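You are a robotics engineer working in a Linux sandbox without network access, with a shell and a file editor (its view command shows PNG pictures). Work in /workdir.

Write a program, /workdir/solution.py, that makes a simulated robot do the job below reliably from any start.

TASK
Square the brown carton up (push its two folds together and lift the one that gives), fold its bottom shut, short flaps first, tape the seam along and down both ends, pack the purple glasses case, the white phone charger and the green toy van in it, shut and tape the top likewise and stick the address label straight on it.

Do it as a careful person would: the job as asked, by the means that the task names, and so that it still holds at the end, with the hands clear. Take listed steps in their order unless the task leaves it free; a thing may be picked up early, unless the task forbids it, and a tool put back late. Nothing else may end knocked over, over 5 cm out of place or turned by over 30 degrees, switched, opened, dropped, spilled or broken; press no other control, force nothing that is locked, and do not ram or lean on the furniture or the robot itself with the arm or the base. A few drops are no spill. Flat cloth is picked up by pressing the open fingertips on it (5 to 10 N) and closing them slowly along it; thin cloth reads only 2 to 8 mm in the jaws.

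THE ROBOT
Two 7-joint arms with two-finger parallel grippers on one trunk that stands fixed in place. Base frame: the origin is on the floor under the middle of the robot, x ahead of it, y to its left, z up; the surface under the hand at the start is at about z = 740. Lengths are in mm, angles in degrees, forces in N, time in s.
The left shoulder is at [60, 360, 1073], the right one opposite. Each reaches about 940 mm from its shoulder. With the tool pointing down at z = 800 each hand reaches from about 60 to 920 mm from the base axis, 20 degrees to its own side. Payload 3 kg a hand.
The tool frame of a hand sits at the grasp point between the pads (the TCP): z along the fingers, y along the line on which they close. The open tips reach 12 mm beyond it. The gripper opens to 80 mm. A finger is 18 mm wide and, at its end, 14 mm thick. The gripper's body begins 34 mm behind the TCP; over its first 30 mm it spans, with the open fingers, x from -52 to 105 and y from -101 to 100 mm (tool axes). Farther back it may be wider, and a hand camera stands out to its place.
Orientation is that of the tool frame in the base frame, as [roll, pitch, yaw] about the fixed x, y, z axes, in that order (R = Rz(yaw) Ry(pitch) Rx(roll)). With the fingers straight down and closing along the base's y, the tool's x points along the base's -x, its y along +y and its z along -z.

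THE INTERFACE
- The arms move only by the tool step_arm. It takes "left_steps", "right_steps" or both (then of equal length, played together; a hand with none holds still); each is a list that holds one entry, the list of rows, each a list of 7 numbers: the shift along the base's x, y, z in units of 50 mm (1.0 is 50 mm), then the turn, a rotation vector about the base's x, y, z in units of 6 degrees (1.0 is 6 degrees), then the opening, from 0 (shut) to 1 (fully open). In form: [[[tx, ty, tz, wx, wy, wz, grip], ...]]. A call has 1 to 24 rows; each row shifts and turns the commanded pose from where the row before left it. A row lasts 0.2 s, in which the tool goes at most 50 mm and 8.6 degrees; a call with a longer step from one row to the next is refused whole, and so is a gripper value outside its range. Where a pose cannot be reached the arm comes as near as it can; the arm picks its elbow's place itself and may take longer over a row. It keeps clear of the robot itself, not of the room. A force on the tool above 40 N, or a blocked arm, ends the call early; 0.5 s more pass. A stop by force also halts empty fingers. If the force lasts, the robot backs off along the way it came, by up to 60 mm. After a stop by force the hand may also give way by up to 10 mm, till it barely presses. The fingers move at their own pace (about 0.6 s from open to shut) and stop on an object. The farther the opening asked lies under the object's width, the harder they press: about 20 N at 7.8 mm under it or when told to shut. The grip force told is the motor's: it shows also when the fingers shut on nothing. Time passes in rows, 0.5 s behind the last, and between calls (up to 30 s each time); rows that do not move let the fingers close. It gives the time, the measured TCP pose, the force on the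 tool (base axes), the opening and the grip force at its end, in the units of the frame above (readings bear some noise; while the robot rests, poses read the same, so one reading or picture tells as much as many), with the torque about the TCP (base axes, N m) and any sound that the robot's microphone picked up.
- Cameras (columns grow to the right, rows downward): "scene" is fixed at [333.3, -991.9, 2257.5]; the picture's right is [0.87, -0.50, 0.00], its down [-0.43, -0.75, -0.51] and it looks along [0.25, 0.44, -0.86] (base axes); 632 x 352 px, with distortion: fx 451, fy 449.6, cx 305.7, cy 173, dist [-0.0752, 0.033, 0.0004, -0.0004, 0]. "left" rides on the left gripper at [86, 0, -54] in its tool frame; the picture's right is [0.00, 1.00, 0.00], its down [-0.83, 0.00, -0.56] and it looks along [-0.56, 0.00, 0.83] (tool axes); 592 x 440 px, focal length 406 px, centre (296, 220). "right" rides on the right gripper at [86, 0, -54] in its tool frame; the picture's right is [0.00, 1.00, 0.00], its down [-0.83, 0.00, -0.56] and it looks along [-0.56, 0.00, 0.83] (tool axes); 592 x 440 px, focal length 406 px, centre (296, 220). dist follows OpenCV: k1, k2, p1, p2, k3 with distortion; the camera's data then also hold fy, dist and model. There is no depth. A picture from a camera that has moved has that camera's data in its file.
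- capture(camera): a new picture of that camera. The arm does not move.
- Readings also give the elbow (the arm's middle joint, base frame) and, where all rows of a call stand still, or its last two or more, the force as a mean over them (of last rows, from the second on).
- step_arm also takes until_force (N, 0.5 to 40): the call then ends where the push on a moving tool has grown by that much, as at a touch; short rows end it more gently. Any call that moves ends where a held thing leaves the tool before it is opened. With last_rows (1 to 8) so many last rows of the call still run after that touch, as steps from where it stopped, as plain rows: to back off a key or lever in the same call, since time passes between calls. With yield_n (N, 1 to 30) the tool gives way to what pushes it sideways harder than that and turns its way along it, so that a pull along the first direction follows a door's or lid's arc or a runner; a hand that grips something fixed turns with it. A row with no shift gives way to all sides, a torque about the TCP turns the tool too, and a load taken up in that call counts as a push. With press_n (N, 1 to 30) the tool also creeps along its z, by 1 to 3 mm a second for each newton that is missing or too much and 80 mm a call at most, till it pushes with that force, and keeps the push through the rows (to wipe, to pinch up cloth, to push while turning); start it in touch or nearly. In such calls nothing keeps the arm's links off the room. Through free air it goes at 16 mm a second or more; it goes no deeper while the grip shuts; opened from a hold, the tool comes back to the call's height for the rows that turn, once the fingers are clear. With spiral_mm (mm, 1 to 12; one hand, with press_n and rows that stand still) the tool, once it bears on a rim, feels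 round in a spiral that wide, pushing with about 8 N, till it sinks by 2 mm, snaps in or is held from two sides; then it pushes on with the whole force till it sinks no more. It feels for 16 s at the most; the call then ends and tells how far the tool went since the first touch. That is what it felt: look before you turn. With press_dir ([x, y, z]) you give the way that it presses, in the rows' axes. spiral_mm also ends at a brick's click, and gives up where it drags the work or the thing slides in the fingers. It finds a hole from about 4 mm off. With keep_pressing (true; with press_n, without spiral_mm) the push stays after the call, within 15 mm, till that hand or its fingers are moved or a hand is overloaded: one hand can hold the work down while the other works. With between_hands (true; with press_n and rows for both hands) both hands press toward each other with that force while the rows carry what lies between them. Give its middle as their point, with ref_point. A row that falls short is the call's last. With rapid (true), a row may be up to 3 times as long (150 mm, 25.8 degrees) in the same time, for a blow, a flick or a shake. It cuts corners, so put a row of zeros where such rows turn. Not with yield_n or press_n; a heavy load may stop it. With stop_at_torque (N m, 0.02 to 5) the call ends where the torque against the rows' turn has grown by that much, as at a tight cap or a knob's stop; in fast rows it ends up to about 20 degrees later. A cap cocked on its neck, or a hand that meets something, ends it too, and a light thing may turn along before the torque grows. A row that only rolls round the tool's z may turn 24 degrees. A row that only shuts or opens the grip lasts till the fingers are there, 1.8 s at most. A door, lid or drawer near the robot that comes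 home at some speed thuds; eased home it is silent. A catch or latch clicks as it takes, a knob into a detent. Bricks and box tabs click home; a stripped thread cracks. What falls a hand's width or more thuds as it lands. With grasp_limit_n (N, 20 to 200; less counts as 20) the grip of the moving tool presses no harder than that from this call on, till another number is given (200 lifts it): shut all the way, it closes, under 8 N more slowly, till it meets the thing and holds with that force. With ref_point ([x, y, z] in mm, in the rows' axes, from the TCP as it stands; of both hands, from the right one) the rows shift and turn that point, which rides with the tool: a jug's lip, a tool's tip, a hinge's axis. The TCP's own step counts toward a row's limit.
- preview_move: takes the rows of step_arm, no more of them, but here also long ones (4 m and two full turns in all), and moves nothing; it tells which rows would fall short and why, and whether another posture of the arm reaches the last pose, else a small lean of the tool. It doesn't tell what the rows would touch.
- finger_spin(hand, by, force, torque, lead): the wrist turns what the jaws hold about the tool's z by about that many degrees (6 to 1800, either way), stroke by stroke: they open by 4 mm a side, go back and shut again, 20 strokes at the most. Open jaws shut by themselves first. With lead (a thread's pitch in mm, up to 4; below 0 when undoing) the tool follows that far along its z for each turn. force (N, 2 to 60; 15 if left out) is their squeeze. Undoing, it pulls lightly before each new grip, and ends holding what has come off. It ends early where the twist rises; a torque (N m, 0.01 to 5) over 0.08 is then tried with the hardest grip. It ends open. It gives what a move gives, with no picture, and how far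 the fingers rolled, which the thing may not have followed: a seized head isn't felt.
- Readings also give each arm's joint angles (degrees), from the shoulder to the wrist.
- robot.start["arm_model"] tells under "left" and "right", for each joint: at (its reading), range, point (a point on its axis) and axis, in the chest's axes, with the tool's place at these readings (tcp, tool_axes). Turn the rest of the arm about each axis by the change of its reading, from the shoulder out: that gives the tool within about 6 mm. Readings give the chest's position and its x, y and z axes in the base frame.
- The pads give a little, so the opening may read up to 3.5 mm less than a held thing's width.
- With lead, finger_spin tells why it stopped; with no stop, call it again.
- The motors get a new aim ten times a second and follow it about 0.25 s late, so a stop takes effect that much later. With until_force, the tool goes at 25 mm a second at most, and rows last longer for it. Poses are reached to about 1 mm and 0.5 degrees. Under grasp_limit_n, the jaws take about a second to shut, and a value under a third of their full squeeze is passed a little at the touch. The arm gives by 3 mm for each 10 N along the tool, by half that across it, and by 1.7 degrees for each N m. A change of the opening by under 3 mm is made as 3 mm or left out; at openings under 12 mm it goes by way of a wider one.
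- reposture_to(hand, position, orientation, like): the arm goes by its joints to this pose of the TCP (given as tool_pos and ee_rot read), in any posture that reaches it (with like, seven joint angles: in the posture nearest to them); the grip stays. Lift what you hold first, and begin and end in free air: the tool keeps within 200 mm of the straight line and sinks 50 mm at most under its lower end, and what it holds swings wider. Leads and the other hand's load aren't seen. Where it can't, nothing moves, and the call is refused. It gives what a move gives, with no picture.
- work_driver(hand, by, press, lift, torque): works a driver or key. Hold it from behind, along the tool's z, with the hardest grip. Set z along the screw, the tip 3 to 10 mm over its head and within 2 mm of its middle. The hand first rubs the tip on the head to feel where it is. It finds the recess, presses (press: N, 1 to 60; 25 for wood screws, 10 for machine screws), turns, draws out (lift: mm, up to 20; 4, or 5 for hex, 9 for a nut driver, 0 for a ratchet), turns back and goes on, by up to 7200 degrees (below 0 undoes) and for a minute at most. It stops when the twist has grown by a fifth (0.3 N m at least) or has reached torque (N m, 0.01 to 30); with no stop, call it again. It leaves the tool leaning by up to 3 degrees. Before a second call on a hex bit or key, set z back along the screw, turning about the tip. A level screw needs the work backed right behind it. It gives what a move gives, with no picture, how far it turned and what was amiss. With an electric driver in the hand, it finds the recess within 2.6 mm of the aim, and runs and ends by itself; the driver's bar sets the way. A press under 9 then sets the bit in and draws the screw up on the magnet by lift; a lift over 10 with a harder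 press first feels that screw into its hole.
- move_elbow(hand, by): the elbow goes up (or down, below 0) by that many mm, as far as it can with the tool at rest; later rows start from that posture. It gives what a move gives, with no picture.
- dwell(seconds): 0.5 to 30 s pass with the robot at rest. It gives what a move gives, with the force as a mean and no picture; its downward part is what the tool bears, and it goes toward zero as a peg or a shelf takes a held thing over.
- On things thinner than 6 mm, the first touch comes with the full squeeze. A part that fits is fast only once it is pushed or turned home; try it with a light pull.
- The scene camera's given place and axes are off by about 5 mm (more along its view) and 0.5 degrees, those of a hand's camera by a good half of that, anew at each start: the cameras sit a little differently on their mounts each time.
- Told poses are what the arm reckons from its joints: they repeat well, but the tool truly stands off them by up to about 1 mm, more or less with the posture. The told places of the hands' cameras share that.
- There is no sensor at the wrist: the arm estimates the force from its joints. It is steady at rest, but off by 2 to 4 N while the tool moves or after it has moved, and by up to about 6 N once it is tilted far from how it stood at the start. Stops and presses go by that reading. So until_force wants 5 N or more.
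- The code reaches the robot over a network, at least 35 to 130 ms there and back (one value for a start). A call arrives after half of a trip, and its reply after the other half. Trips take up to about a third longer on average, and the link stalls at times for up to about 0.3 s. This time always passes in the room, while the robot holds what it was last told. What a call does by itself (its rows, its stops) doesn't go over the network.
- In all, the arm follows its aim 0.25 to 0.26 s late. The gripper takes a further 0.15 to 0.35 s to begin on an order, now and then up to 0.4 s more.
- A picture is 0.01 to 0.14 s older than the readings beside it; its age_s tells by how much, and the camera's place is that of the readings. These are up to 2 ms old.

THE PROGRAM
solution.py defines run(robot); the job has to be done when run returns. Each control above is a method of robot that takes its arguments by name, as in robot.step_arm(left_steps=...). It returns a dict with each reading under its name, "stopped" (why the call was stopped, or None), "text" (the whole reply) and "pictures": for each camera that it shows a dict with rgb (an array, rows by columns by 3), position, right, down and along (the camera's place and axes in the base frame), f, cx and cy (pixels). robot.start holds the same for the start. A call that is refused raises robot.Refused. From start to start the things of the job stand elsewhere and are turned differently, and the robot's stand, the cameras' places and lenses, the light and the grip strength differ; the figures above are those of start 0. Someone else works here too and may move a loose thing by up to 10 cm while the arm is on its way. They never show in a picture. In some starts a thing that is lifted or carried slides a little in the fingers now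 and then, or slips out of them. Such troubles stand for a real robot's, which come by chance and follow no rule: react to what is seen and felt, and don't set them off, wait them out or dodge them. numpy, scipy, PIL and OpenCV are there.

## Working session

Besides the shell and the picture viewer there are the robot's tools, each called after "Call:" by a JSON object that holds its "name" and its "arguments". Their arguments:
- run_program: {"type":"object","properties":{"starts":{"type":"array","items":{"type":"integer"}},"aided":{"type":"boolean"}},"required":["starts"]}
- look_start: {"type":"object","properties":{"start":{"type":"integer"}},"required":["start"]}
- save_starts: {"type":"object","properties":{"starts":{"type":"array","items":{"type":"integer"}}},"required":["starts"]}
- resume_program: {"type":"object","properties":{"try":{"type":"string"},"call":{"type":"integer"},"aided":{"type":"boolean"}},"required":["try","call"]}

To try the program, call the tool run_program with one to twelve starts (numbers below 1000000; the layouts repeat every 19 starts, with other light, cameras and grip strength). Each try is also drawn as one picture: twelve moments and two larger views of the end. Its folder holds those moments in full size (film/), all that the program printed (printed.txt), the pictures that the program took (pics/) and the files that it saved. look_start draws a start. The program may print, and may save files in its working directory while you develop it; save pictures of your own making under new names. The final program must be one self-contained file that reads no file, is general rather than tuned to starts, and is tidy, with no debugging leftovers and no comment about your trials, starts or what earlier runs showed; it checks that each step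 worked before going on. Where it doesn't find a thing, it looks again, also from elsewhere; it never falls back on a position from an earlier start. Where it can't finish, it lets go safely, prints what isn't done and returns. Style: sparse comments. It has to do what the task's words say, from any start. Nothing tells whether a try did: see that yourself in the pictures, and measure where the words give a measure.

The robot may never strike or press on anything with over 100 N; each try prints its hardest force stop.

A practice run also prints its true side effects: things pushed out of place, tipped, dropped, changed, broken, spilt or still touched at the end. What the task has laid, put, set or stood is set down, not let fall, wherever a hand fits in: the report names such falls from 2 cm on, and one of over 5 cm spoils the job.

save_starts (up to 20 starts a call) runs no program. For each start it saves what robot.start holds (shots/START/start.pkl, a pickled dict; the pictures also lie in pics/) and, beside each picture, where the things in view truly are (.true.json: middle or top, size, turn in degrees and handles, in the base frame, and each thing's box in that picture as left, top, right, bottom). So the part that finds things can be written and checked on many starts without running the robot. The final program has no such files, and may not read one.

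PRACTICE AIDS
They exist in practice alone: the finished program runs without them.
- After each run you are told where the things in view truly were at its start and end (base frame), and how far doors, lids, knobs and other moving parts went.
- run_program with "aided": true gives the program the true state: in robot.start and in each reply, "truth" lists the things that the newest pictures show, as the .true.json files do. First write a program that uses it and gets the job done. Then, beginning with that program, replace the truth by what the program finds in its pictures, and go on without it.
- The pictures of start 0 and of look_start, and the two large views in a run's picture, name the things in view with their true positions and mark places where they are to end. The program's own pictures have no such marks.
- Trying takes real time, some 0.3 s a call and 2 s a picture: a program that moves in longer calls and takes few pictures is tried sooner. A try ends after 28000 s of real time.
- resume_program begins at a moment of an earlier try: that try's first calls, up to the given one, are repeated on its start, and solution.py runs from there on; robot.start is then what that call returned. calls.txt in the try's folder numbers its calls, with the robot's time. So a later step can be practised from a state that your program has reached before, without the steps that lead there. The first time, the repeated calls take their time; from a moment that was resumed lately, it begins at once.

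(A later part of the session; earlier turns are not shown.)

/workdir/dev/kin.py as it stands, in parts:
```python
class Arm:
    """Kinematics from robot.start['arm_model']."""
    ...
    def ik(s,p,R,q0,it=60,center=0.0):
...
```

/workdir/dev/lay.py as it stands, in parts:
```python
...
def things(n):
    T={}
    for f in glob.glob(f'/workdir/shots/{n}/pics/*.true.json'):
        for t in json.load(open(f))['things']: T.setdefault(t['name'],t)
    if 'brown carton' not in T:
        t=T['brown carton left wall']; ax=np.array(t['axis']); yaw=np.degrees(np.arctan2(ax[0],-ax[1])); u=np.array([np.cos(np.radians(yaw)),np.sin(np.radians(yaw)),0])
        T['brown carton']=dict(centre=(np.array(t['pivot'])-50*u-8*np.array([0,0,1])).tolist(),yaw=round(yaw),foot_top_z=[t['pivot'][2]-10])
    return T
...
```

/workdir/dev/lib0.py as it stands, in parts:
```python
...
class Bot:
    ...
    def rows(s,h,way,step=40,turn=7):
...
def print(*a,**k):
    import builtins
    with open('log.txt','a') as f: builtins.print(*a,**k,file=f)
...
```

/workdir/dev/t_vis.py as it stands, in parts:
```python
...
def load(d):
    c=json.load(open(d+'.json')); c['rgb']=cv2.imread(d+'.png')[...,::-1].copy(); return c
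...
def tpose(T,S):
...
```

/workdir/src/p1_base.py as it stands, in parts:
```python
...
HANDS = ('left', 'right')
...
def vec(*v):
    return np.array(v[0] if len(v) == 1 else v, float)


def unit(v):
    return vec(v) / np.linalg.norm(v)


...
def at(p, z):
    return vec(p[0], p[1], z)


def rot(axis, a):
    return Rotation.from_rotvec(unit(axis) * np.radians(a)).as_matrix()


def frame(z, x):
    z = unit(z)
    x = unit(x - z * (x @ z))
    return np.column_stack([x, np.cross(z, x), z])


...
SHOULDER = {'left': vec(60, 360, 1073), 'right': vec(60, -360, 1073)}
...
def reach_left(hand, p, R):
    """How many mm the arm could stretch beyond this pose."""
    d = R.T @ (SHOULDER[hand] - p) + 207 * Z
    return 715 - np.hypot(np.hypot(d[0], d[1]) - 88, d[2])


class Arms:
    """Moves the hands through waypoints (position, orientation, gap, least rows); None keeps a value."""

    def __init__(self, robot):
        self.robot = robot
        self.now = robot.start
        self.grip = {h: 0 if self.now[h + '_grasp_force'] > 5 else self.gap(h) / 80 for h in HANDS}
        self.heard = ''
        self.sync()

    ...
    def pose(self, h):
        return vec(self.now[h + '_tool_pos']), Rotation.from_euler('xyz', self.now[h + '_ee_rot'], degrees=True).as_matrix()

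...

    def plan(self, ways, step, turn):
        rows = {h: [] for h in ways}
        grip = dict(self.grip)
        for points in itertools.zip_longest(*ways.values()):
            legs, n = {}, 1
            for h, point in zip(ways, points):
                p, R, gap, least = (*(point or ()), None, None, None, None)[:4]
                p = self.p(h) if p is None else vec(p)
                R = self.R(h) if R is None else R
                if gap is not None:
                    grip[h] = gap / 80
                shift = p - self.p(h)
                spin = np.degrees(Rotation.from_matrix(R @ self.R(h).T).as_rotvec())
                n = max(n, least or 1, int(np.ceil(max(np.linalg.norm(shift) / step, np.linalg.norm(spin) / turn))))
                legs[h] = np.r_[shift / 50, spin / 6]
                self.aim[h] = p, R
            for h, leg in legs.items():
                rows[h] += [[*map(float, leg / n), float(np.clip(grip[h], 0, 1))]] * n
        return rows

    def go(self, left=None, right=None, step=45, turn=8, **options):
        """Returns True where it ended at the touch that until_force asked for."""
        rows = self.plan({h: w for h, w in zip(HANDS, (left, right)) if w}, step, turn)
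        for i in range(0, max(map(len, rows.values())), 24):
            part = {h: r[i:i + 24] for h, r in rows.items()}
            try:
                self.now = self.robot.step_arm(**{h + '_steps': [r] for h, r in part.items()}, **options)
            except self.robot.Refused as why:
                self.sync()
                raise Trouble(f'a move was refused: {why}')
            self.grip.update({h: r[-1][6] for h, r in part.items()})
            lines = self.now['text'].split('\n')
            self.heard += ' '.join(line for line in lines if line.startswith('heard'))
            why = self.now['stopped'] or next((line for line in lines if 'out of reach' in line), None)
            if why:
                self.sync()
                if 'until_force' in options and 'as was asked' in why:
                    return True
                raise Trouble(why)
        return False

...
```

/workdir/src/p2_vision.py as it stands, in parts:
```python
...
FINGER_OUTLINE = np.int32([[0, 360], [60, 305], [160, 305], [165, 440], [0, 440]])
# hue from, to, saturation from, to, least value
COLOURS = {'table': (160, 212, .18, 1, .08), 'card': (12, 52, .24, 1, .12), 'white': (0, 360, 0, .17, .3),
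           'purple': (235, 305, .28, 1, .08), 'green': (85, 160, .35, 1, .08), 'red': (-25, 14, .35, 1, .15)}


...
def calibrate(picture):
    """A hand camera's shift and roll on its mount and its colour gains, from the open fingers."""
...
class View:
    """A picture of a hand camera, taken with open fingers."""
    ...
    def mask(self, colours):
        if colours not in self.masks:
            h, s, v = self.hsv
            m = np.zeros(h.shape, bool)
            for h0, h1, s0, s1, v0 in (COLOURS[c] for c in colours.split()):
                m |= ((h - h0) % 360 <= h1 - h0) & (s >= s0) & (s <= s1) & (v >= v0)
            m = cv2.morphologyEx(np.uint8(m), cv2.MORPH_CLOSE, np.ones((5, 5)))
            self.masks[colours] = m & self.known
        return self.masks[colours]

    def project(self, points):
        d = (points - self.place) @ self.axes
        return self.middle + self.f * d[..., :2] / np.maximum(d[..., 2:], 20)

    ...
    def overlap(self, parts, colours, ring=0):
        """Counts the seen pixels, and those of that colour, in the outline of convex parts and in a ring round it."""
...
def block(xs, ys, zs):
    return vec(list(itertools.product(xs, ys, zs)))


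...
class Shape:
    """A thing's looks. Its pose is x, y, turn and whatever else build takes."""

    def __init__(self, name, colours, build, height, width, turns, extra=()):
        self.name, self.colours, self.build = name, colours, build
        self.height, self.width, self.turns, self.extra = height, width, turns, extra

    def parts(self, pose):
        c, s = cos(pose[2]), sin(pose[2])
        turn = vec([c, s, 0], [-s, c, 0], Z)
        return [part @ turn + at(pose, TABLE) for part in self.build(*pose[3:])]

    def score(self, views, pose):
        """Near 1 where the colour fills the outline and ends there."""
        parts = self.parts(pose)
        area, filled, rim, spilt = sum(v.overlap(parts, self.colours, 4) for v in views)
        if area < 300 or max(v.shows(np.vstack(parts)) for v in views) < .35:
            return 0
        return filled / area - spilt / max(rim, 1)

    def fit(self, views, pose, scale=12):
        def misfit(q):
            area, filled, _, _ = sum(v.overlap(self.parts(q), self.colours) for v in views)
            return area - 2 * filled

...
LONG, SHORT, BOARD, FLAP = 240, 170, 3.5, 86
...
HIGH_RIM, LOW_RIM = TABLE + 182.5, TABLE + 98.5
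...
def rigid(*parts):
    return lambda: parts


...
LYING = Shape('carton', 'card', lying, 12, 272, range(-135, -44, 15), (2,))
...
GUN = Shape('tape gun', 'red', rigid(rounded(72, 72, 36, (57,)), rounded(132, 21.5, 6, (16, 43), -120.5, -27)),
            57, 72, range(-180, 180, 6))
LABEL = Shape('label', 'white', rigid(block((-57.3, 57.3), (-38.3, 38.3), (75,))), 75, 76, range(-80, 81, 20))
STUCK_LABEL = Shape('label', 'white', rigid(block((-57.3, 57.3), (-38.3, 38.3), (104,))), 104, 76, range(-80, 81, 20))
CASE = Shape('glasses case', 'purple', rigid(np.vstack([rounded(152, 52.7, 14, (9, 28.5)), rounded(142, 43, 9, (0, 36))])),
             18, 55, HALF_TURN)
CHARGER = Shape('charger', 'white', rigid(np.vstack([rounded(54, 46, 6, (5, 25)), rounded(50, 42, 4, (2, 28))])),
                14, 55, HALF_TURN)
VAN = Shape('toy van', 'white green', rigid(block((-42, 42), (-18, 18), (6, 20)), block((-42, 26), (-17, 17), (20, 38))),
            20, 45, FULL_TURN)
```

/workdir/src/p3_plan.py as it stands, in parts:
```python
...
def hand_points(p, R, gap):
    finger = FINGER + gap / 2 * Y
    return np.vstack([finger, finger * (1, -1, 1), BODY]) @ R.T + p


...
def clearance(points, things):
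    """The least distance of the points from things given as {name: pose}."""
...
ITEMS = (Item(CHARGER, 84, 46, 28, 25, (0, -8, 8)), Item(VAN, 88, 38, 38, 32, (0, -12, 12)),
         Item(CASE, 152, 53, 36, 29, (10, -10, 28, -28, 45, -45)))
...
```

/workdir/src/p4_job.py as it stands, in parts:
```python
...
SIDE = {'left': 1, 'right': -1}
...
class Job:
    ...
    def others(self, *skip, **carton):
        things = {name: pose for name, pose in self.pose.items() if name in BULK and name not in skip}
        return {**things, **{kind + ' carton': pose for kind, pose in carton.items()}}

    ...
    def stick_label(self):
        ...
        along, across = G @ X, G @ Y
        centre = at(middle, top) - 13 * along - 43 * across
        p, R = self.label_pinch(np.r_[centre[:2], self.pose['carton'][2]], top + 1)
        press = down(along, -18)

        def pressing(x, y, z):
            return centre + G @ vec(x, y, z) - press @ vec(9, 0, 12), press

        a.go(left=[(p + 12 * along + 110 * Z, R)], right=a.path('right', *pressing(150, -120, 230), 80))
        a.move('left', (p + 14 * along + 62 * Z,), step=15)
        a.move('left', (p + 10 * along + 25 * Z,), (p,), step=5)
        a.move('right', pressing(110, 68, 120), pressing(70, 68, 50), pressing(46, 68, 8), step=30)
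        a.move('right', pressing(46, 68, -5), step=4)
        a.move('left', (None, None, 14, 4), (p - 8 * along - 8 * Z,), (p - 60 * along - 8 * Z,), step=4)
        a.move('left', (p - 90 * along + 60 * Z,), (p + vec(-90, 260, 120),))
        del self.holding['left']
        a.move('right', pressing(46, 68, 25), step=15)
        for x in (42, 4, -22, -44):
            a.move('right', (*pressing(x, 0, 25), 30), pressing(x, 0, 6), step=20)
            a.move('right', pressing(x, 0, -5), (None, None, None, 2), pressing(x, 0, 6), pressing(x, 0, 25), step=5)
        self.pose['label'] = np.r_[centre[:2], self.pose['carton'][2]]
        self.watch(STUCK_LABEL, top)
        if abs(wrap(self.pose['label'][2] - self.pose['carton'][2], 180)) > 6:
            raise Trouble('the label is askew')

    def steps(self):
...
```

View /workdir/pics/m.png

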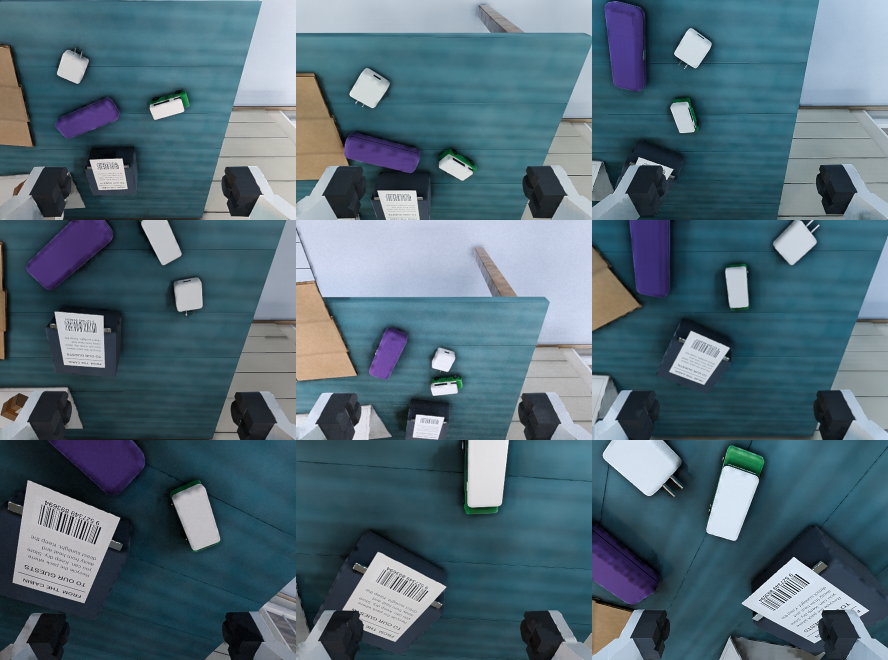

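```bash
cd /workdir; cat > dev/t_feed.py <<'E'
exec(open('/workdir/dev/t_vis.py').read().split("if __name__")[0])
exec(open('/workdir/dev/lay.py').read().split("if __name__")[0])
for n in range(19):
    c=load(f'/workdir/shots/{n}/pics/000_left'); v=View(c,calibrate(c)); T=things(n); q=tpose(T,LABEL)
    s,q=LABEL.fit([v],q)
    m=np.zeros(v.known.shape,np.uint8); cv2.fillConvexPoly(m,cv2.convexHull(np.int32(v.project(LABEL.parts(q)[0]))),1)
    r=(cv2.dilate(m,np.ones((17,17)))-cv2.dilate(m,np.ones((7,7))))&v.known
    t=v.mask('table')>0
    if r.sum()<50: continue
    print(n,'%.2f'%s,*[np.percentile(x[r>0]*k,[10,50,90]).round() for x,k in zip(v.hsv,(1,100,100))],'| table',*[np.percentile(x[t]*k,[5,50,95]).round() for x,k in zip(v.hsv,(1,100,100))])
E
python3 dev/t_feed.py
```

```text
0 0.79 [207. 214. 217.] [24. 29. 55.] [ 6. 28. 32.] | table [191. 193. 196.] [36. 44. 56.] [22. 45. 58.]
1 0.92 [207. 210. 213.] [26. 33. 54.] [12. 18. 27.] | table [188. 191. 195.] [42. 51. 63.] [20. 36. 50.]
2 0.81 [187. 210. 214.] [20. 25. 41.] [15. 34. 38.] | table [187. 190. 195.] [32. 41. 49.] [25. 48. 60.]
3 0.84 [208. 210. 214.] [22. 32. 38.] [14. 17. 33.] | table [188. 191. 195.] [36. 44. 53.] [22. 48. 56.]
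4 0.79 [206. 210. 213.] [29. 33. 56.] [12. 32. 35.] | table [189. 192. 203.] [42. 52. 68.] [17. 40. 51.]
5 0.88 [193. 211. 215.] [28. 43. 58.] [11. 19. 23.] | table [190. 192. 196.] [45. 53. 64.] [17. 33. 41.]
6 0.97 [205. 209. 215.] [24. 34. 60.] [11. 21. 25.] | table [190. 192. 197.] [49. 61. 73.] [18. 35. 43.]
7 0.00 [205. 206. 208.] [39. 47. 50.] [14. 18. 19.] | table [187. 189. 193.] [43. 50. 61.] [22. 39. 53.]
8 0.93 [207. 212. 216.] [27. 32. 61.] [ 9. 23. 24.] | table [192. 194. 198.] [45. 52. 64.] [20. 38. 47.]
9 0.76 [ 27. 207. 214.] [ 6. 25. 33.] [22. 34. 84.] | table [186. 188. 192.] [30. 35. 42.] [28. 51. 64.]
10 0.79 [192. 209. 210.] [34. 38. 67.] [11. 26. 29.] | table [190. 192. 198.] [46. 59. 74.] [21. 41. 51.]
12 0.82 [193. 211. 213.] [31. 35. 54.] [17. 30. 35.] | table [192. 194. 200.] [36. 47. 65.] [26. 46. 55.]
13 0.77 [193. 214. 216.] [21. 28. 51.] [ 9. 25. 28.] | table [187. 190. 194.] [37. 43. 53.] [17. 30. 40.]
14 0.36 [206. 213. 219.] [13. 23. 32.] [13. 27. 37.] | table [184. 188. 194.] [29. 36. 44.] [22. 52. 61.]
15 0.85 [192. 213. 217.] [18. 24. 40.] [15. 25. 28.] | table [188. 191. 194.] [38. 44. 52.] [20. 37. 50.]
16 0.78 [202. 208. 209.] [29. 33. 54.] [12. 25. 27.] | table [187. 190. 195.] [45. 53. 66.] [19. 34. 46.]
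18 0.79 [207. 211. 215.] [25. 30. 52.] [11. 23. 26.] | table [190. 192. 202.] [40. 50. 60.] [16. 38. 49.]
```

```bash
cd /workdir; cat > dev/t_cross.py <<'E'
exec(open('/workdir/dev/t_vis.py').read().split("if __name__")[0])
for st in (19,22,26,32,33,35):
    D=f'/workdir/runs/035_start{st}/'; P={n:load(D+n) for n in('L1','I1','I2')}
    cal=calibrate(P['L1'])
    V={n:View(c,cal) for n,c in P.items()}; T={}
    for c in P.values(): T.update(c['truth'])
    out=[]
    for S,O,ns in ((VAN,CHARGER,('L1','I1')),(CHARGER,VAN,('L1','I2')),(VAN,LABEL,('L1',)),(CHARGER,LABEL,('L1',))):
        for n in ns:
            q=tpose(T,O)
            out.append('%s/%s %s %.2f'%(S.name[-3:],O.name[-3:],n,max(S.fit([V[n]],vec(q[0],q[1],a))[0] for a in range(0,360,45))))
    print(st,out)
E
python3 dev/t_cross.py
```

```text
19 ['van/ger L1 0.41', 'van/ger I1 0.39', 'ger/van L1 0.47', 'ger/van I2 0.51', 'van/bel L1 0.37', 'ger/bel L1 0.11']
22 ['van/ger L1 0.41', 'van/ger I1 0.37', 'ger/van L1 0.48', 'ger/van I2 0.53', 'van/bel L1 0.45', 'ger/bel L1 0.07']
26 ['van/ger L1 0.42', 'van/ger I1 0.36', 'ger/van L1 0.54', 'ger/van I2 0.54', 'van/bel L1 0.40', 'ger/bel L1 0.06']
32 ['van/ger L1 0.53', 'van/ger I1 0.37', 'ger/van L1 0.44', 'ger/van I2 0.50', 'van/bel L1 0.19', 'ger/bel L1 0.16']
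33 ['van/ger L1 0.56', 'van/ger I1 0.37', 'ger/van L1 0.69', 'ger/van I2 0.52', 'van/bel L1 0.82', 'ger/bel L1 0.54']
35 ['van/ger L1 0.53', 'van/ger I1 0.41', 'ger/van L1 0.54', 'ger/van I2 0.58', 'van/bel L1 0.38', 'ger/bel L1 0.20']
```

```bash
cd /workdir; python3 - <<'E'
s=open('src/p2_vision.py').read()
s=s.replace("""# hue from, to, saturation from, to, least value
COLOURS = {'table': (160, 212, .18, 1, .08), 'card': (12, 52, .24, 1, .12), 'white': (0, 360, 0, .17, .3),
           'purple': (235, 305, .28, 1, .08), 'green': (85, 160, .35, 1, .08), 'red': (-25, 14, .35, 1, .15)}
""","""# The ranges of hue, saturation and value.
COLOURS = {'table': (160, 212, .18, 1, .08, 9), 'card': (12, 52, .24, 1, .12, 9), 'white': (0, 360, 0, .17, .3, 9),
           'purple': (235, 305, .28, 1, .08, 9), 'green': (85, 160, .35, 1, .08, 9), 'red': (-25, 14, .35, 1, .15, 9),
           'slate': (200, 240, .1, 1, 0, .5)}
""")
s=s.replace("""            for h0, h1, s0, s1, v0 in (COLOURS[c] for c in colours.split()):
                m |= ((h - h0) % 360 <= h1 - h0) & (s >= s0) & (s <= s1) & (v >= v0)""","""            for h0, h1, s0, s1, v0, v1 in (COLOURS[c] for c in colours.split()):
                m |= ((h - h0) % 360 <= h1 - h0) & (s >= s0) & (s <= s1) & (v >= v0) & (v <= v1)""")
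s=s.replace("""    def __init__(self, name, colours, build, height, width, turns, extra=()):
        self.name, self.colours, self.build = name, colours, build
""","""    def __init__(self, name, colours, build, height, width, turns, extra=(), ground=None):
        self.name, self.colours, self.build, self.ground = name, colours, build, ground
""")
s=s.replace("""            return 0
        return filled / area - spilt / max(rim, 1)
""","""            return 0
        score = filled / area - spilt / max(rim, 1)
        if self.ground:
            _, _, rim, ground = sum(v.overlap(parts, self.ground, 7) for v in views)
            score -= max(0, .5 - ground / max(rim, 1))
        return score
""")
s=s.replace("""LABEL = Shape('label', 'white', rigid(block((-57.3, 57.3), (-38.3, 38.3), (75,))), 75, 76, range(-80, 81, 20))
STUCK_LABEL = Shape('label', 'white', rigid(block((-57.3, 57.3), (-38.3, 38.3), (104,))), 104, 76, range(-80, 81, 20))
""","""LABEL, STUCK_LABEL = (Shape('label', 'white', rigid(block((-57.3, 57.3), (-38.3, 38.3), (z,))), z, 76, range(-80, 81, 20),
                            ground=ground) for z, ground in ((75, 'slate'), (104, 'card')))
""")
open('src/p2_vision.py','w').write(s)
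E
python3 dev/t_vis2.py | grep -o "label[^;]*"
cat > dev/fake.py <<'E'
import sys,pickle,json,glob,time,traceback
from scipy.spatial import cKDTree
for f in('p1_base','p2_vision','p3_plan','p4_job'): exec(compile(open(f'/workdir/src/{f}.py').read(),f,'exec'))
A=vec; Rot=Rotation
exec(open('/workdir/dev/kin.py').read())
exec(open('/workdir/dev/lay.py').read().split("if __name__")[0])
exec('NAMES'+open('/workdir/dev/t_vis.py').read().split("NAMES",1)[1].split("def err")[0])
np.set_printoptions(precision=0,suppress=True,linewidth=200)
S9=things(9); GUNS={7:None}
class Fake:
    class Refused(Exception): pass
    def __init__(s,n,ik):
        s.start=pickle.load(open(f'/workdir/shots/{n}/start.pkl','rb')); s.arm={h:Arm(s.start,h) for h in HANDS}; s.ik=ik
        s.q={h:s.arm[h].at for h in HANDS}; s.t=0; s.calls=0; s.pics=0; s.g={h:80 for h in HANDS}; s.msg={}
        s.P={h:(vec(s.start[h+'_tool_pos']),Rot.from_euler('xyz',s.start[h+'_ee_rot'],degrees=True).as_matrix()) for h in HANDS}
    def note(s,kind,v,txt):
        fr=sys._getframe(2)
        while isinstance(fr.f_locals.get('self'),Arms): fr=fr.f_back
        k=(s.stage,f'{fr.f_code.co_name}:{fr.f_lineno}',kind)
        if k not in s.msg or v<s.msg[k][0]: s.msg[k]=(v,txt)
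    def step_arm(s,**k):
        s.calls+=1; rows={h:k[h+'_steps'][0] for h in HANDS if h+'_steps' in k}; n=len(list(rows.values())[0]); assert all(len(r)==n for r in rows.values()) and n<=24
        s.t+=.6
        for i in range(n):
            dt=.2
            for h,r in rows.items():
                r=vec(r[i]); assert np.linalg.norm(r[:3])<=1 and np.linalg.norm(r[3:6])<=1.43
                if 'until_force' in k: dt=max(dt,np.linalg.norm(r[:3])*2)
                p,R=s.P[h]; p=p+50*r[:3]; R=Rot.from_rotvec(np.radians(6*r[3:6])).as_matrix()@R; s.P[h]=p,R; s.g[h]=80*r[6]
                if s.ik:
                    s.q[h],e=s.arm[h].ik(p,R,s.q[h],it=10,center=6)
                    if e>2: s.q[h],e=s.arm[h].ik(p,R,s.q[h],it=30)
                    if e>2: s.note(h+' ik',-e,f'{p} q{s.q[h]}')
                rl=reach_left(h,p,R)
                if rl<5: s.note(h+' reach',rl,f'{p}')
            H={h:hand_points(*s.P[h],s.g[h]) for h in HANDS}
            if np.linalg.norm(s.P['left'][0]-s.P['right'][0])<400:
                d=cKDTree(H['left']).query(H['right'])[0].min()
                if d<32: s.note('hands',d,f"{s.P['left'][0]} {s.P['right'][0]}")
            for h in rows:
                if H[h][:,2].min()<741: s.note(h+' table',H[h][:,2].min()-740,'')
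                for name,q in s.job.others().items():
                    if name=='tape gun' and (s.job.holding.get('right') is GUN or 'tape' in s.stage and h=='right'): continue
                    if h=='left' and ('pack' in s.stage or 'room' in s.stage) and name!='label' or name=='label' and 'label' in s.stage: continue
                    c=clearance(H[h],{name:q})
                    if c<6: s.note(h+' '+name,c,f'{s.P[h][0]}')
            s.t+=dt
        o={'stopped':None,'text':'heard rip snap','clock':s.t}
        for h in HANDS: o.update({h+'_tool_pos':s.P[h][0],h+'_ee_rot':Rot.from_matrix(s.P[h][1]).as_euler('xyz',degrees=True),h+'_finger_gap':s.g[h],h+'_ft_force':[0,SIDE[h]*10,0]})
        return o
GUNPOS=json.load(open('/workdir/dev/guns.json'))
def play(n,ik=True):
    T=things(n); r=Fake(n,ik); job=r.job=Job(r)
    if 'red tape gun' not in T and str(n) in GUNPOS: T['red tape gun']=dict(centre=GUNPOS[str(n)][:2]+[769],yaw=GUNPOS[str(n)][2])
    c=tpose(T,LYING)
    if 'red tape gun' not in T: T['red tape gun']=dict(centre=at(c,769)+rot(Z,c[2]+90)@vec(14,-326,0),yaw=c[2]+100)
    edge=590 if n==14 else 541
    class V:
        def table(s): return vec([edge,-800],[edge,300 if n in(6,17) else 380],[1200,-800],[1200,300 if n in(6,17) else 380])
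    def view(h): r.pics+=1; return V()
    job.view=view; job.holds=lambda h,w:True
    def find(shape,views):
        if shape.name not in job.pose: job.pose[shape.name]=tpose(T,shape)
        for it,e in zip(ITEMS,(-1,1,0)):
            if shape is it.shape and job.arms.p('left')[2]>LOW_RIM+FLAP+85 and 'pack' in r.stage and abs(job.arms.p('left')[1]-job.site[1])<30: job.pose[shape.name]=job.site+vec(88*e,0,0)
        job.pose[shape.name]=job.pose[shape.name].copy(); return True
    job.find=find; out=[]
    for name,step in job.steps():
        r.stage=name; t0=r.t; before={k:v.copy() for k,v in job.pose.items()}
        try: step()
        except Trouble as why: print('  TROUBLE',name,why); break
        out.append(round(r.t-t0))
        if name=='make room': print('  parked',{k:v for k,v in job.pose.items() if not np.allclose(v,before[k])})
        if name=='open the carton': print('  carton',before['carton'],'->',job.pose['carton'],'site',job.site)
    print('  times',out,round(r.t),'calls',r.calls,'pics',r.pics)
    for k,(v,t) in r.msg.items(): print('  ',*k,'%.0f'%v,t)
for n in sys.argv[1:]:
    if n!='noik': print('layout',n); play(int(n),'noik' not in sys.argv)
E
python3 - <<'E'
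import json,glob
G={}
for d in glob.glob('/workdir/runs/035_start*'):
    n=int(d.split('start')[1])%19; t=json.load(open(d+'/R3.json'))['truth']['red tape gun']; G[n]=t['centre'][:2]+[t['yaw']]
print(G); json.dump(G,open('/workdir/dev/guns.json','w'))
E
time python3 dev/fake.py 9
```

```text
label 0.89 [-0.7  0.4 -0.1]
label 0.84 [ 1.3 -1.5 -0.5]
label 0.90 [-1.1 -2.3  0.1]
label 0.91 [-0.5 -0.2  0.2]
label 0.92 [-2.5  0.8  0.4]
label 0.93 [-1.5  1.5 -0.2]
{7: [754.0, -643.0, 0.0], 3: [749.0, -596.0, 10.0], 16: [762.0, -644.0, -1.0], 0: [768.0, -618.0, -8.0], 13: [766.0, -590.0, 11.0], 14: [884.0, -493.0, 5.0]}
layout 9
  parked {'glasses case': array([770., 290., 180.])}
  carton [ 735. -270.  -90.    2.] -> [ 675. -256.  -90.   18.] site [ 640. -130.    0.]
  times [2, 18, 39, 18, 21, 43, 21, 79, 26, 18, 38, 33, 37, 59, 79, 18, 45] 594 calls 239 pics 37
   open the carton open_carton:194 left table 1 
   open the carton open_carton:195 left table 1 
   open the carton open_carton:196 left table 1 
   open the carton open_carton:199 left table -2 
   stand it up stand_up:218 right ik -118 [ 526. -327.  802.] q[ 82.  30. -78. 156. -51. -19. -19.]
   stand it up stand_up:220 right ik -129 [ 571. -327.  802.] q[ 86.  37. -77. 156. -39. -19. -19.]
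   stand it up stand_up:221 right ik -125 [ 572. -327.  811.] q[ 87.  36. -78. 156. -41. -19. -19.]
   fold the long bottom flaps fold_long_flaps:326 hands 12 [640. -80. 958.] [ 640. -217.  992.]
   fold the long bottom flaps fold_long_flaps:327 hands 17 [640. -85. 940.] [ 640. -217.  992.]
   fold the long bottom flaps fold_long_flaps:318 hands 17 [640. -85. 940.] [ 640. -217.  992.]
   tape the bottom tape:405 right reach 3 [ 717. -527.  962.]
   tape the bottom tape:411 hands 14 [ 560. -130.  937.] [ 719. -130. 1123.]
   tape the bottom tape:416 hands 14 [ 560. -130.  967.] [ 719. -130. 1123.]
   pack the charger release:127 left table -1 
   pack the case look_from:42 left reach -10 [ 679.   24. 1003.]
   pack the case look_from:42 left ik -6 [ 679.   24. 1003.] q[ 25.  59.   3.  34.   4. 111.  15.]
   pack the case pack:520 left reach -12 [685.  24. 985.]
   pack the case pack:520 left ik -9 [685.  24. 985.] q[ 24.  62.   7.  31.   1. 111.  16.]
   fold the top shut look_from:42 left reach -17 [ 625.  -61. 1090.]
   fold the top shut look_from:42 left ik -15 [ 624.  -54. 1096.] q[ 26.  54.  19.  32.  -2. 115.  32.]
   fold the top shut fold_long_flaps:326 hands 28 [570. -80. 874.] [ 640. -192.  853.]
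   tape the top tape:405 right reach 3 [ 717. -527.  962.]
   tape the top tape:411 hands 14 [ 560. -130.  853.] [ 719. -130. 1039.]
   tape the top tape:416 hands 14 [ 560. -130.  883.] [ 719. -130. 1039.]
   stick the label on stick_label:590 right reach -20 [ 772. -293. 1088.]
   stick the label on stick_label:590 right ik -14 [ 772. -293. 1088.] q[   4.   52.    2.   34.    0.  110. -174.]
   stick the label on stick_label:593 right ik -59 [ 668. -105.  866.] q[  24.   88.  -84.    6.   90.  115. -161.]
   stick the label on stick_label:593 right reach -13 [ 767. -270. 1074.]
   stick the label on stick_label:593 hands 26 [ 586. -173.  872.] [ 668. -105.  866.]
   stick the label on stick_label:594 right ik -59 [ 668. -105.  853.] q[  24.   89.  -85.    6.   90.  114. -161.]
   stick the label on stick_label:594 hands 19 [ 586. -173.  872.] [ 668. -105.  853.]
   stick the label on stick_label:595 hands 19 [ 586. -173.  872.] [ 668. -105.  853.]
   stick the label on stick_label:598 right ik -58 [ 668. -105.  868.] q[  24.   88.  -85.    6.   90.  115. -161.]
   stick the label on stick_label:600 right ik -145 [ 578. -173.  864.] q[  21.   89.  -86.    6.   90.  125. -164.]
   stick the label on stick_label:601 right ik -145 [ 578. -173.  853.] q[  21.   90.  -86.    6.   90.  124. -165.]
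   stick the label on look_from:42 right ik -171 [ 592. -286. 1039.] q[  12.   71.  -95.    6.   90.  132. -108.]
real	0m7.710s
user	0m7.876s
sys	0m0.036s
```

```bash
cd /workdir; cat dev/st.py | tail -75; cat dev/gun.py
```

```text
def both(b,W,**k): return b.go(left=[w[0] for w in W],right=[w[1] for w in W],**k)
def on_flap(hinge,out,g,cam,r=66,gap=None,lean=0):
    d=Z*cosd(g)+out*sind(g)
    return hinge+r*d,frame(-d*cosd(lean)-cam*sind(lean),x=cam),gap
def let_go(b,h,back=45,gap=30):
    b.go(**{h:[(None,None,gap,4),(b.cp(h)-back*b.cr(h)[:,2],None,gap)]},step=15)
def stand_up(b,F,th,C):
    u,w=-Y,X
    H=F+(170*cosd(th)+110)*u+(170*sind(th)+2)*Z-50*w
    def ori(a): return frame(w*cosd(a)-Z*sind(a),x=u)
    a=45; R=ori(a); m=-w*sind(a)-Z*cosd(a)
    p=H-72*w-14*Z-25*m
    b.go(right=[(p-50*w+80*Z,R,50),(p-45*w,)])
    b.go(right=[(p,)],step=10)
    b.go(right=[(H-72*R[:,2],R,0,5),(None,None,0,3)],step=10); ff(b,'pinch')
    end=A(700,H[1]+30,0); W=[]
    for r in (20,45,60,75,90):
        R=ori(max(r,a)); h=H*(1-r/90)+end*r/90; h[2]=742+185*sind(r)+66*cosd(r)+(8 if r<90 else 25)
        W.append((h-70*R[:,2],R))
    b.go(right=W,step=20,turn=5); ff(b,'up')
    q=C+85*A(sind(28),-cosd(28),0)+A(1.75,10,HB+3.5)
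    b.go(right=[(q+94*Z,),(q+80*Z,)],step=20,turn=5)
    b.go(right=[(q+50*Z,)],step=5,until_force=6); ff(b,'down')
    b.go(right=[(None,None,30,4),(q+130*Z,None,30)],step=15); ff(b,'free')
def ends(C,th,g=(0,0),dz=0,r=66,gap=None):
    G=rot(Z,-max(0,th-90)/2); n=G@A(cosd(th),sind(th),0); t=G@A(-sind(th),cosd(th),0)
    return [on_flap(C+s*(120*G@Y+1.75*n-28*t)+(HB+dz)*Z,s*n,k,s*t,r,gap) for s,k in zip((1,-1),g)]
def square(b,C):
    both(b,[ends(C,27,r=130,gap=44),ends(C,27)],step=30); both(b,[[(None,None,0,6)]*2]); ff(b,'pinch')
    both(b,[ends(C,t,(6,6),4) for t in (30,45,60,75,90,105,120,135)],step=12,turn=5); ff(b,'135')
    both(b,[ends(C,t,(6,6),4) for t in (120,105,90.5)]+[ends(C,90.5,(6,6))],step=12,turn=5); ff(b,'90')
    both(b,[ends(C,90.5,g) for g in ((25,20),(48,35),(70,45),(50,22),(30,0))],step=12,turn=6); ff(b,'splay')
def tuck(b,h,hinge,out,R,deep=171):
    def at(a,r,lean=0):
        d=Z*cosd(a)-out*sind(a); n=out*cosd(a)+Z*sind(a); G=rot(np.cross(out,Z),lean)
        return hinge+r*d+1.75*n+G@(12*Z-out*(20 if a<=90 else 14)),G@R,40*(a<=90)
    arc=[(20,54),(40,54),(60,54),(75,54),(90,54),(100,41),(115,41),(130,42),(145,42),(160,42,8),(171,44,15)]
    b.go(**{h:[(hinge+66*Z-8*out,R,16,3),(*at(8,54),4)]})
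    b.go(**{h:[at(*x) for x in arc[:5]]},step=8); ff(b,'90')
    b.go(**{h:[(*at(93,41),5)]+[at(*x) for x in arc[5:] if x[0]<=deep]},step=6,turn=4); ff(b,'deep')
    b.go(**{h:[at(*x) for x in arc[:4:-1] if x[0]<=deep]+[(hinge-54*out+50*Z,),(hinge-20*out+130*Z,)]},step=15); ff(b,'rest')
def shorts_y(b,C):
    O=C+HB*Z
    tuck(b,'right',O+A(-28,-LX,0),-Y,frame(-Z,x=X))
    near=O+A(-LY,-95,3.5)
    b.go(right=[on_flap(near,-X,0,-Y,130,40,25),on_flap(near,-X,0,-Y,68,40,25),(None,None,0,6)],step=30); ff(b,'near')
    b.go(left=[ends(C,90,(g,0))[0] for g in (15,0)],step=12)
    tuck(b,'left',O+A(28,LX,0),Y,DOWN)
def swing(b,C,C2):
    near=C+A(-LY,0,HB+3.5)
    b.go(left=[(C2+A(-20,260,1060),DOWN,40)])
    b.go(right=[(None,None,36,4),on_flap(near,-X,0,-Y),(None,None,0,6)],step=25); ff(b,'regrip')
    W=[]
    for a in (0,15,30,45,60,75,90):
        G=rot(Z,a); c=C+(C2-C)*a/90
        W.append(on_flap(c+G@A(-LY,0,HB+3.5+(2 if a<90 else 0)),-G@X,0,-G@Y))
    b.go(right=W,step=15,turn=5); ff(b,'swung')
def push(O,s,a,r):
    d=Z*cosd(a)-s*Y*sind(a); n=s*Y*cosd(a)+Z*sind(a); R=tilt(-s*Y,30,-1)
    k=A(-9,0,12) if a<60 else A(9,0,12)
    return O+3.5*Z+s*LY*Y+r*d+1.75*n-R@k,R,60
LARC=[(-25,76),(0,72),(20,66),(40,60),(59,56),(75,40),(90,40)]
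def longs(b,C,H):
    O=A(C[0],C[1],H)
    p,R,_=push(O,1,-25,76); b.go(left=[(p+A(0,60,40),R,60),(p,)],step=30); ff(b,'off')
    b.go(left=[push(O,1,*x) for x in LARC[:3]],step=8); ff(b,'F20')
    b.go(left=[push(O,1,*x) for x in LARC[3:]],step=10); ff(b,'F')
    b.go(left=[(b.cp('left')-4*Z,)]); ff(b,'press')
    let_go(b,'right',60)
    b.go(right=[(O+A(0,-160,125),push(O,-1,0,0)[1],60),push(O,-1,-25,76)],step=20); ff(b,'off')
    b.go(right=[push(O,-1,*x) for x in LARC],step=10); ff(b,'N'); b.cap('scene','a2')
    both(b,[(push(O,1,*x),push(O,-1,*x)) for x in [(75,40),(59,56),(40,66),(30,100)]],step=15); ff(b,'rest')
    b.go(right=[(O+A(0,-300,150),DOWN)],left=[(O+A(-80,60,130),DOWN,80)]); b.cap('scene','a3')
    b.go(left=[(O+A(-80,0,100),),(O+A(-80,0,19),)],step=10); ff(b,'hold')
    b.go(left=[(O+A(-80,0,14),)],step=3); ff(b,'hold'); b.cap('scene','a4'); b.cap('left','a5')
GP=A(-40,-18,0); RT=np.diag([-1.,1,-1]); ROLLER=A(141.5,-52,0)
def gun(c,a):
    Gn=np.column_stack([A(cosd(a),0,-sind(a)),A(sind(a),0,cosd(a)),-Y])
    return A(c)+Gn@(GP-ROLLER),Gn@RT
def take_gun(b,O,yaw):
    G=rot(Z,yaw)
    b.go(right=[(O+G@GP+130*Z,G@RT,50),(O+G@GP,)],step=30)
    b.go(right=[(None,None,0,6)]); b.go(right=[(b.cp('right')+130*Z,)],step=20)
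KNOWN=('brown carton','label feeder','red tape gun','address label','purple','white phone','green toy')
def gg(b,tag=''):
    ff(b,tag); print('    T',b.r['right_wrist_torque'],b.r['right_finger_gap'],[{k:v for k,v in t.items() if k!='box'} for n,t in b.truth().items() if not n.startswith(KNOWN) or ('tape' in n and 'gun' not in n)])
def side_hold(b,O,T):
    R=tilt(-Y,45,-1); k=A(9,0,12); c=A(O[0],O[1]+62,T)
    b.go(left=[(b.cp('left')+A(0,0,30),),(b.cp('left')+A(0,130,70),),(c+A(0,30,60)-R@k,R,80),(c+6*Z-R@k,)],step=25)
    b.go(left=[(c-6*Z-R@k,)],step=4)
```

```bash
cd /workdir; python3 - <<'E'
s=open('src/p1_base.py').read()
old=s[s.index("    def plan(self, ways, step, turn):"):s.index("    def go(self")]
new='''    def leg(self, h, p, R, n):
        """n rows from the aim to this pose, bent toward the shoulder where the arm is too short."""
        p0, R0 = self.aim[h]
        spin = Rotation.from_matrix(R @ R0.T).as_rotvec()
        places = [p0] + [within_reach(h, p0 + (p - p0) * k, Rotation.from_rotvec(spin * k).as_matrix() @ R0)
                         for k in np.arange(1, n + 1) / n]
        return np.c_[np.diff(places, axis=0) / 50, np.tile(np.degrees(spin) / 6 / n, (n, 1))]

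    def plan(self, ways, step, turn):
        rows = {h: [] for h in ways}
        grip = dict(self.grip)
        for points in itertools.zip_longest(*ways.values()):
            goals, n = {}, 1
            for h, point in zip(ways, points):
                p, R, gap, least = (*(point or ()), None, None, None, None)[:4]
                p, R = goals[h] = self.p(h) if p is None else vec(p), self.R(h) if R is None else R
                if gap is not None:
                    grip[h] = float(np.clip(gap / 80, 0, 1))
                n = max(n, least or 1, int(np.ceil(max(np.linalg.norm(p - self.p(h)) / step, angle_between(R, self.R(h)) / turn))))
            for n in range(n, 3 * n + 1):
                legs = {h: self.leg(h, *goal, n) for h, goal in goals.items()}
                if all(np.linalg.norm(leg[:, :3], axis=1).max() < .98 for leg in legs.values()):
                    break
            for h, leg in legs.items():
                rows[h] += [row + [grip[h]] for row in leg.tolist()]
                self.aim[h] = self.p(h) + 50 * leg[:, :3].sum(0), goals[h][1]
        return rows

'''
s=s.replace(old,new)
s=s.replace('''class Arms:
''','''def within_reach(hand, p, R):
    for _ in range(3):
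        p = p + unit(at(SHOULDER[hand] - p, 0)) * max(0, 2 - reach_left(hand, p, R))
    return p


class Arms:
''')
s=s.replace('''def frame(z, x):''','''def angle_between(R, Q):
    return np.degrees(Rotation.from_matrix(R @ Q.T).magnitude())


def frame(z, x):''')
open('src/p1_base.py','w').write(s)
s=open('src/p4_job.py').read()
s=s.replace("pressing(110, 68, 120), pressing(70, 68, 50), pressing(46, 68, 8)","pressing(90, -68, 110), pressing(70, -68, 50), pressing(46, -68, 8)").replace("pressing(46, 68, -5)","pressing(46, -68, -5)").replace("pressing(46, 68, 25)","pressing(46, -68, 25)").replace("pressing(150, -120, 230)","pressing(90, -160, 170)")
open('src/p4_job.py','w').write(s)
s=open('dev/fake.py').read()
s=s.replace("if rl<5:","if rl<2.5:")
open('dev/fake.py','w').write(s)
E
python3 dev/fake.py 9 14 17 | grep -v -e " hands " -e "left table"
```

```text
layout 9
  parked {'glasses case': array([770., 290., 180.])}
  carton [ 735. -270.  -90.    2.] -> [ 675. -256.  -90.   18.] site [ 640. -130.    0.]
  times [2, 18, 39, 18, 21, 43, 21, 79, 26, 18, 38, 33, 37, 59, 79, 18, 45] 593 calls 239 pics 37
   stand it up stand_up:218 right ik -105 [ 526. -327.  802.] q[ 70.  24. -68. 158. -35. -22. -41.]
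   stand it up stand_up:220 right ik -110 [ 571. -327.  802.] q[ 148.  -25. -158.  145.  -27.  -17.  -81.]
   stand it up stand_up:221 right ik -107 [ 572. -327.  811.] q[ 148.  -23. -158.  146.  -28.  -17.  -79.]
   stand it up stand_up:229 right ik -179 [ 640. -297. 1022.] q[ 150.  -21. -129.  121.  123.  -26. -202.]
   stand it up stand_up:232 right ik -193 [ 692. -195. 1020.] q[ 161.  -27. -133.  110.  125.  -26. -202.]
   stand it up stand_up:233 right ik -189 [ 692. -195. 1006.] q[ 161.  -29. -133.  110.  125.  -26. -202.]
   stand it up stand_up:234 right ik -187 [ 692. -195. 1001.] q[ 161.  -29. -133.  110.  125.  -26. -202.]
   stand it up stand_up:235 right ik -203 [ 692. -195. 1046.] q[ 161.  -25. -132.  110.  127.  -26. -202.]
   square it look_from:42 right ik -285 [ 620. -340. 1248.] q[  86.   -8.  -67.  123.  122.  -26. -202.]
   square it square:248 right ik -271 [ 623. -321. 1217.] q[  86.   -8.  -64.  125.  122.  -26. -202.]
   square it square:249 right ik -229 [ 636. -226. 1034.] q[  99.  -13.  -69.  139.  113.  -26. -202.]
   square it square:250 right ik -226 [ 636. -226.  988.] q[  99.  -13.  -69.  141.  113.  -26. -202.]
   square it square:261 right ik -213 [ 633. -227.  990.] q[  99.  -14.  -69.  141.  113.  -26. -202.]
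   pack the case look_from:42 left reach 2 [ 668.   30. 1003.]
   pack the case pack:520 left reach 2 [672.  30. 984.]
   fold the top shut look_from:42 left reach 2 [ 609.  -48. 1090.]
layout 14
  TROUBLE make room the table could not be cleared
  times [2] 51 calls 31 pics 5
layout 17
  parked {'toy van': array([605., 215.,  90.]), 'charger': array([725., 230., 135.])}
  carton [ 735. -370.  -90.    2.] -> [ 685. -346.  -90.   18.] site [ 640. -205.    0.]
  times [3, 45, 38, 18, 21, 44, 21, 79, 26, 18, 35, 34, 36, 59, 79, 18, 45] 618 calls 249 pics 38
   stand it up stand_up:218 right ik -117 [ 534. -417.  842.] q[-42. -13.  13. 168. -64. -33. -42.]
   stand it up stand_up:220 right ik -94 [ 545. -417.  802.] q[-131.  -33.  116.  149.  -50.  -33.  -36.]
   stand it up stand_up:221 right ik -55 [ 582. -417.  811.] q[-160.  -32.  146.  143.  -34.  -33.  -58.]
   stand it up stand_up:229 right ik -154 [ 650. -387. 1022.] q[-147.  -24.  132.  111. -142.  -31.   52.]
   stand it up stand_up:232 right ik -210 [ 692. -270. 1020.] q[-147.  -27.  132.  105. -142.  -31.   52.]
   stand it up stand_up:233 right ik -208 [ 692. -270. 1006.] q[-147.  -28.  132.  105. -142.  -31.   52.]
   stand it up stand_up:234 right ik -207 [ 692. -270. 1001.] q[-147.  -28.  132.  105. -142.  -31.   52.]
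   stand it up stand_up:235 right ik -217 [ 692. -270. 1046.] q[-147.  -25.  132.  105. -142.  -31.   52.]
   square it look_from:42 right ik -266 [ 620. -415. 1248.] q[-118.  -13.  106.  109. -142.  -31.   57.]
   square it square:248 right ik -246 [ 623. -396. 1217.] q[-118.  -16.  106.  110. -142.  -31.   57.]
   square it square:249 right ik -198 [ 636. -301. 1034.] q[-112.  -31.  106.  113. -142.  -31.   57.]
   square it square:250 right ik -181 [ 636. -301.  988.] q[-108.  -33.  106.  116. -142.  -31.   57.]
   square it square:261 right ik -232 [ 622. -374.  969.] q[-131.   -1.  112.  141. -115.  -31.  -62.]
   fold the short bottom flaps fold_bottom_short_flaps:284 right ik -166 [ 622. -324.  988.] q[-131.  -27.  112.  125. -116.  -31.  -64.]
   fold the short bottom flaps tuck:275 right ik -163 [ 622. -269.  972.] q[-131.  -28.  118.  123. -116.  -31.  -58.]
   fold the short bottom flaps tuck:276 right ik -139 [ 622. -257.  936.] q[-124.  -34.  118.  121. -116.  -31.  -50.]
   fold the short bottom flaps tuck:277 right ik -186 [ 622. -307. 1052.] q[-130.  -24.  122.  121. -116.  -31.  -54.]
   fold the short bottom flaps fold_bottom_short_flaps:287 right ik -197 [ 598. -304. 1054.] q[-130.  -17.  122.  128. -116.  -31.  -17.]
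   fold the short bottom flaps tuck:275 left reach 2 [ 673. -145.  963.]
   fold the short bottom flaps tuck:276 left reach 2 [ 670. -103.  887.]
   fold the short bottom flaps tuck:277 left reach 2 [ 678. -137.  974.]
   fold the short bottom flaps fold_bottom_short_flaps:295 right ik -153 [ 563. -205.  992.] q[-116.  -23.  114.  130. -116.  -31.   34.]
   fold the short bottom flaps fold_bottom_short_flaps:300 right ik -162 [ 640. -292.  992.] q[-120.  -32.  113.  121. -116.  -31.  -49.]
   fold the long bottom flaps fold_long_flaps:318 right ik -192 [ 640. -292. 1062.] q[-120.  -26.  113.  120. -116.  -31.  -50.]
   fold the long bottom flaps fold_long_flaps:324 right ik -221 [ 640. -333. 1056.] q[-120.  -15.  113.  127. -116.  -31.   10.]
   fold the long bottom flaps fold_long_flaps:325 right ik -208 [ 640. -349. 1035.] q[-120.  -10.  113.  129. -116.  -31.   41.]
   fold the long bottom flaps fold_long_flaps:326 right ik -201 [ 640. -339. 1000.] q[-120.  -13.  113.  130. -116.  -31.   41.]
   fold the long bottom flaps fold_long_flaps:327 right ik -190 [ 640. -250.  940.] q[-120.  -14.  113.  132. -116.  -31.   40.]
   fold the long bottom flaps fold_long_flaps:328 right ik -188 [ 640. -252. 1028.] q[-120.   -8.  113.  130. -116.  -31.   41.]
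   tape the bottom look_from:42 right ik -280 [ 703. -723.  939.] q[-133.  -46.   95.  121. -112.  -31.   95.]
   tape the bottom tape:400 right ik -252 [ 610. -485. 1168.] q[-114.  -34.   86.  120. -116.  -31.   41.]
   tape the bottom take_gun:368 right ik -294 [ 713. -722.  829.] q[-133.  -65.  101.  123.  -89.  -31.   88.]
   tape the bottom take_gun:369 right ik -196 [ 713. -722.  799.] q[-164.  -65.  120.   95. -104.  -31.   96.]
   tape the bottom take_gun:370 right ik -195 [ 713. -722.  769.] q[-164.  -69.  120.   93. -101.  -31.   96.]
   tape the bottom take_gun:373 right ik -203 [ 713. -722.  899.] q[-164.  -53.  119.   98. -113.  -31.   96.]
   tape the bottom tape:405 right ik -521 [ 720. -545. 1000.] q[-164.   -6.  152.  153.  -29.  -33.   96.]
   tape the bottom tape:405 right reach 2 [ 694. -570.  981.]
   pack the charger pack:520 left reach 2 [704.  98. 984.]
   pack the case look_from:42 left reach 2 [ 620.  -64. 1003.]
   pack the case pack:520 left reach 2 [635. -26. 984.]
   fold the top shut look_from:42 left reach 2 [ 578.  -94. 1090.]
   tape the top tape:405 right reach 2 [ 694. -570.  981.]
   peel the label off look_from:42 left reach 2 [750. -36. 955.]
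   peel the label off peel_label:568 left reach 2 [754. -37. 953.]
```

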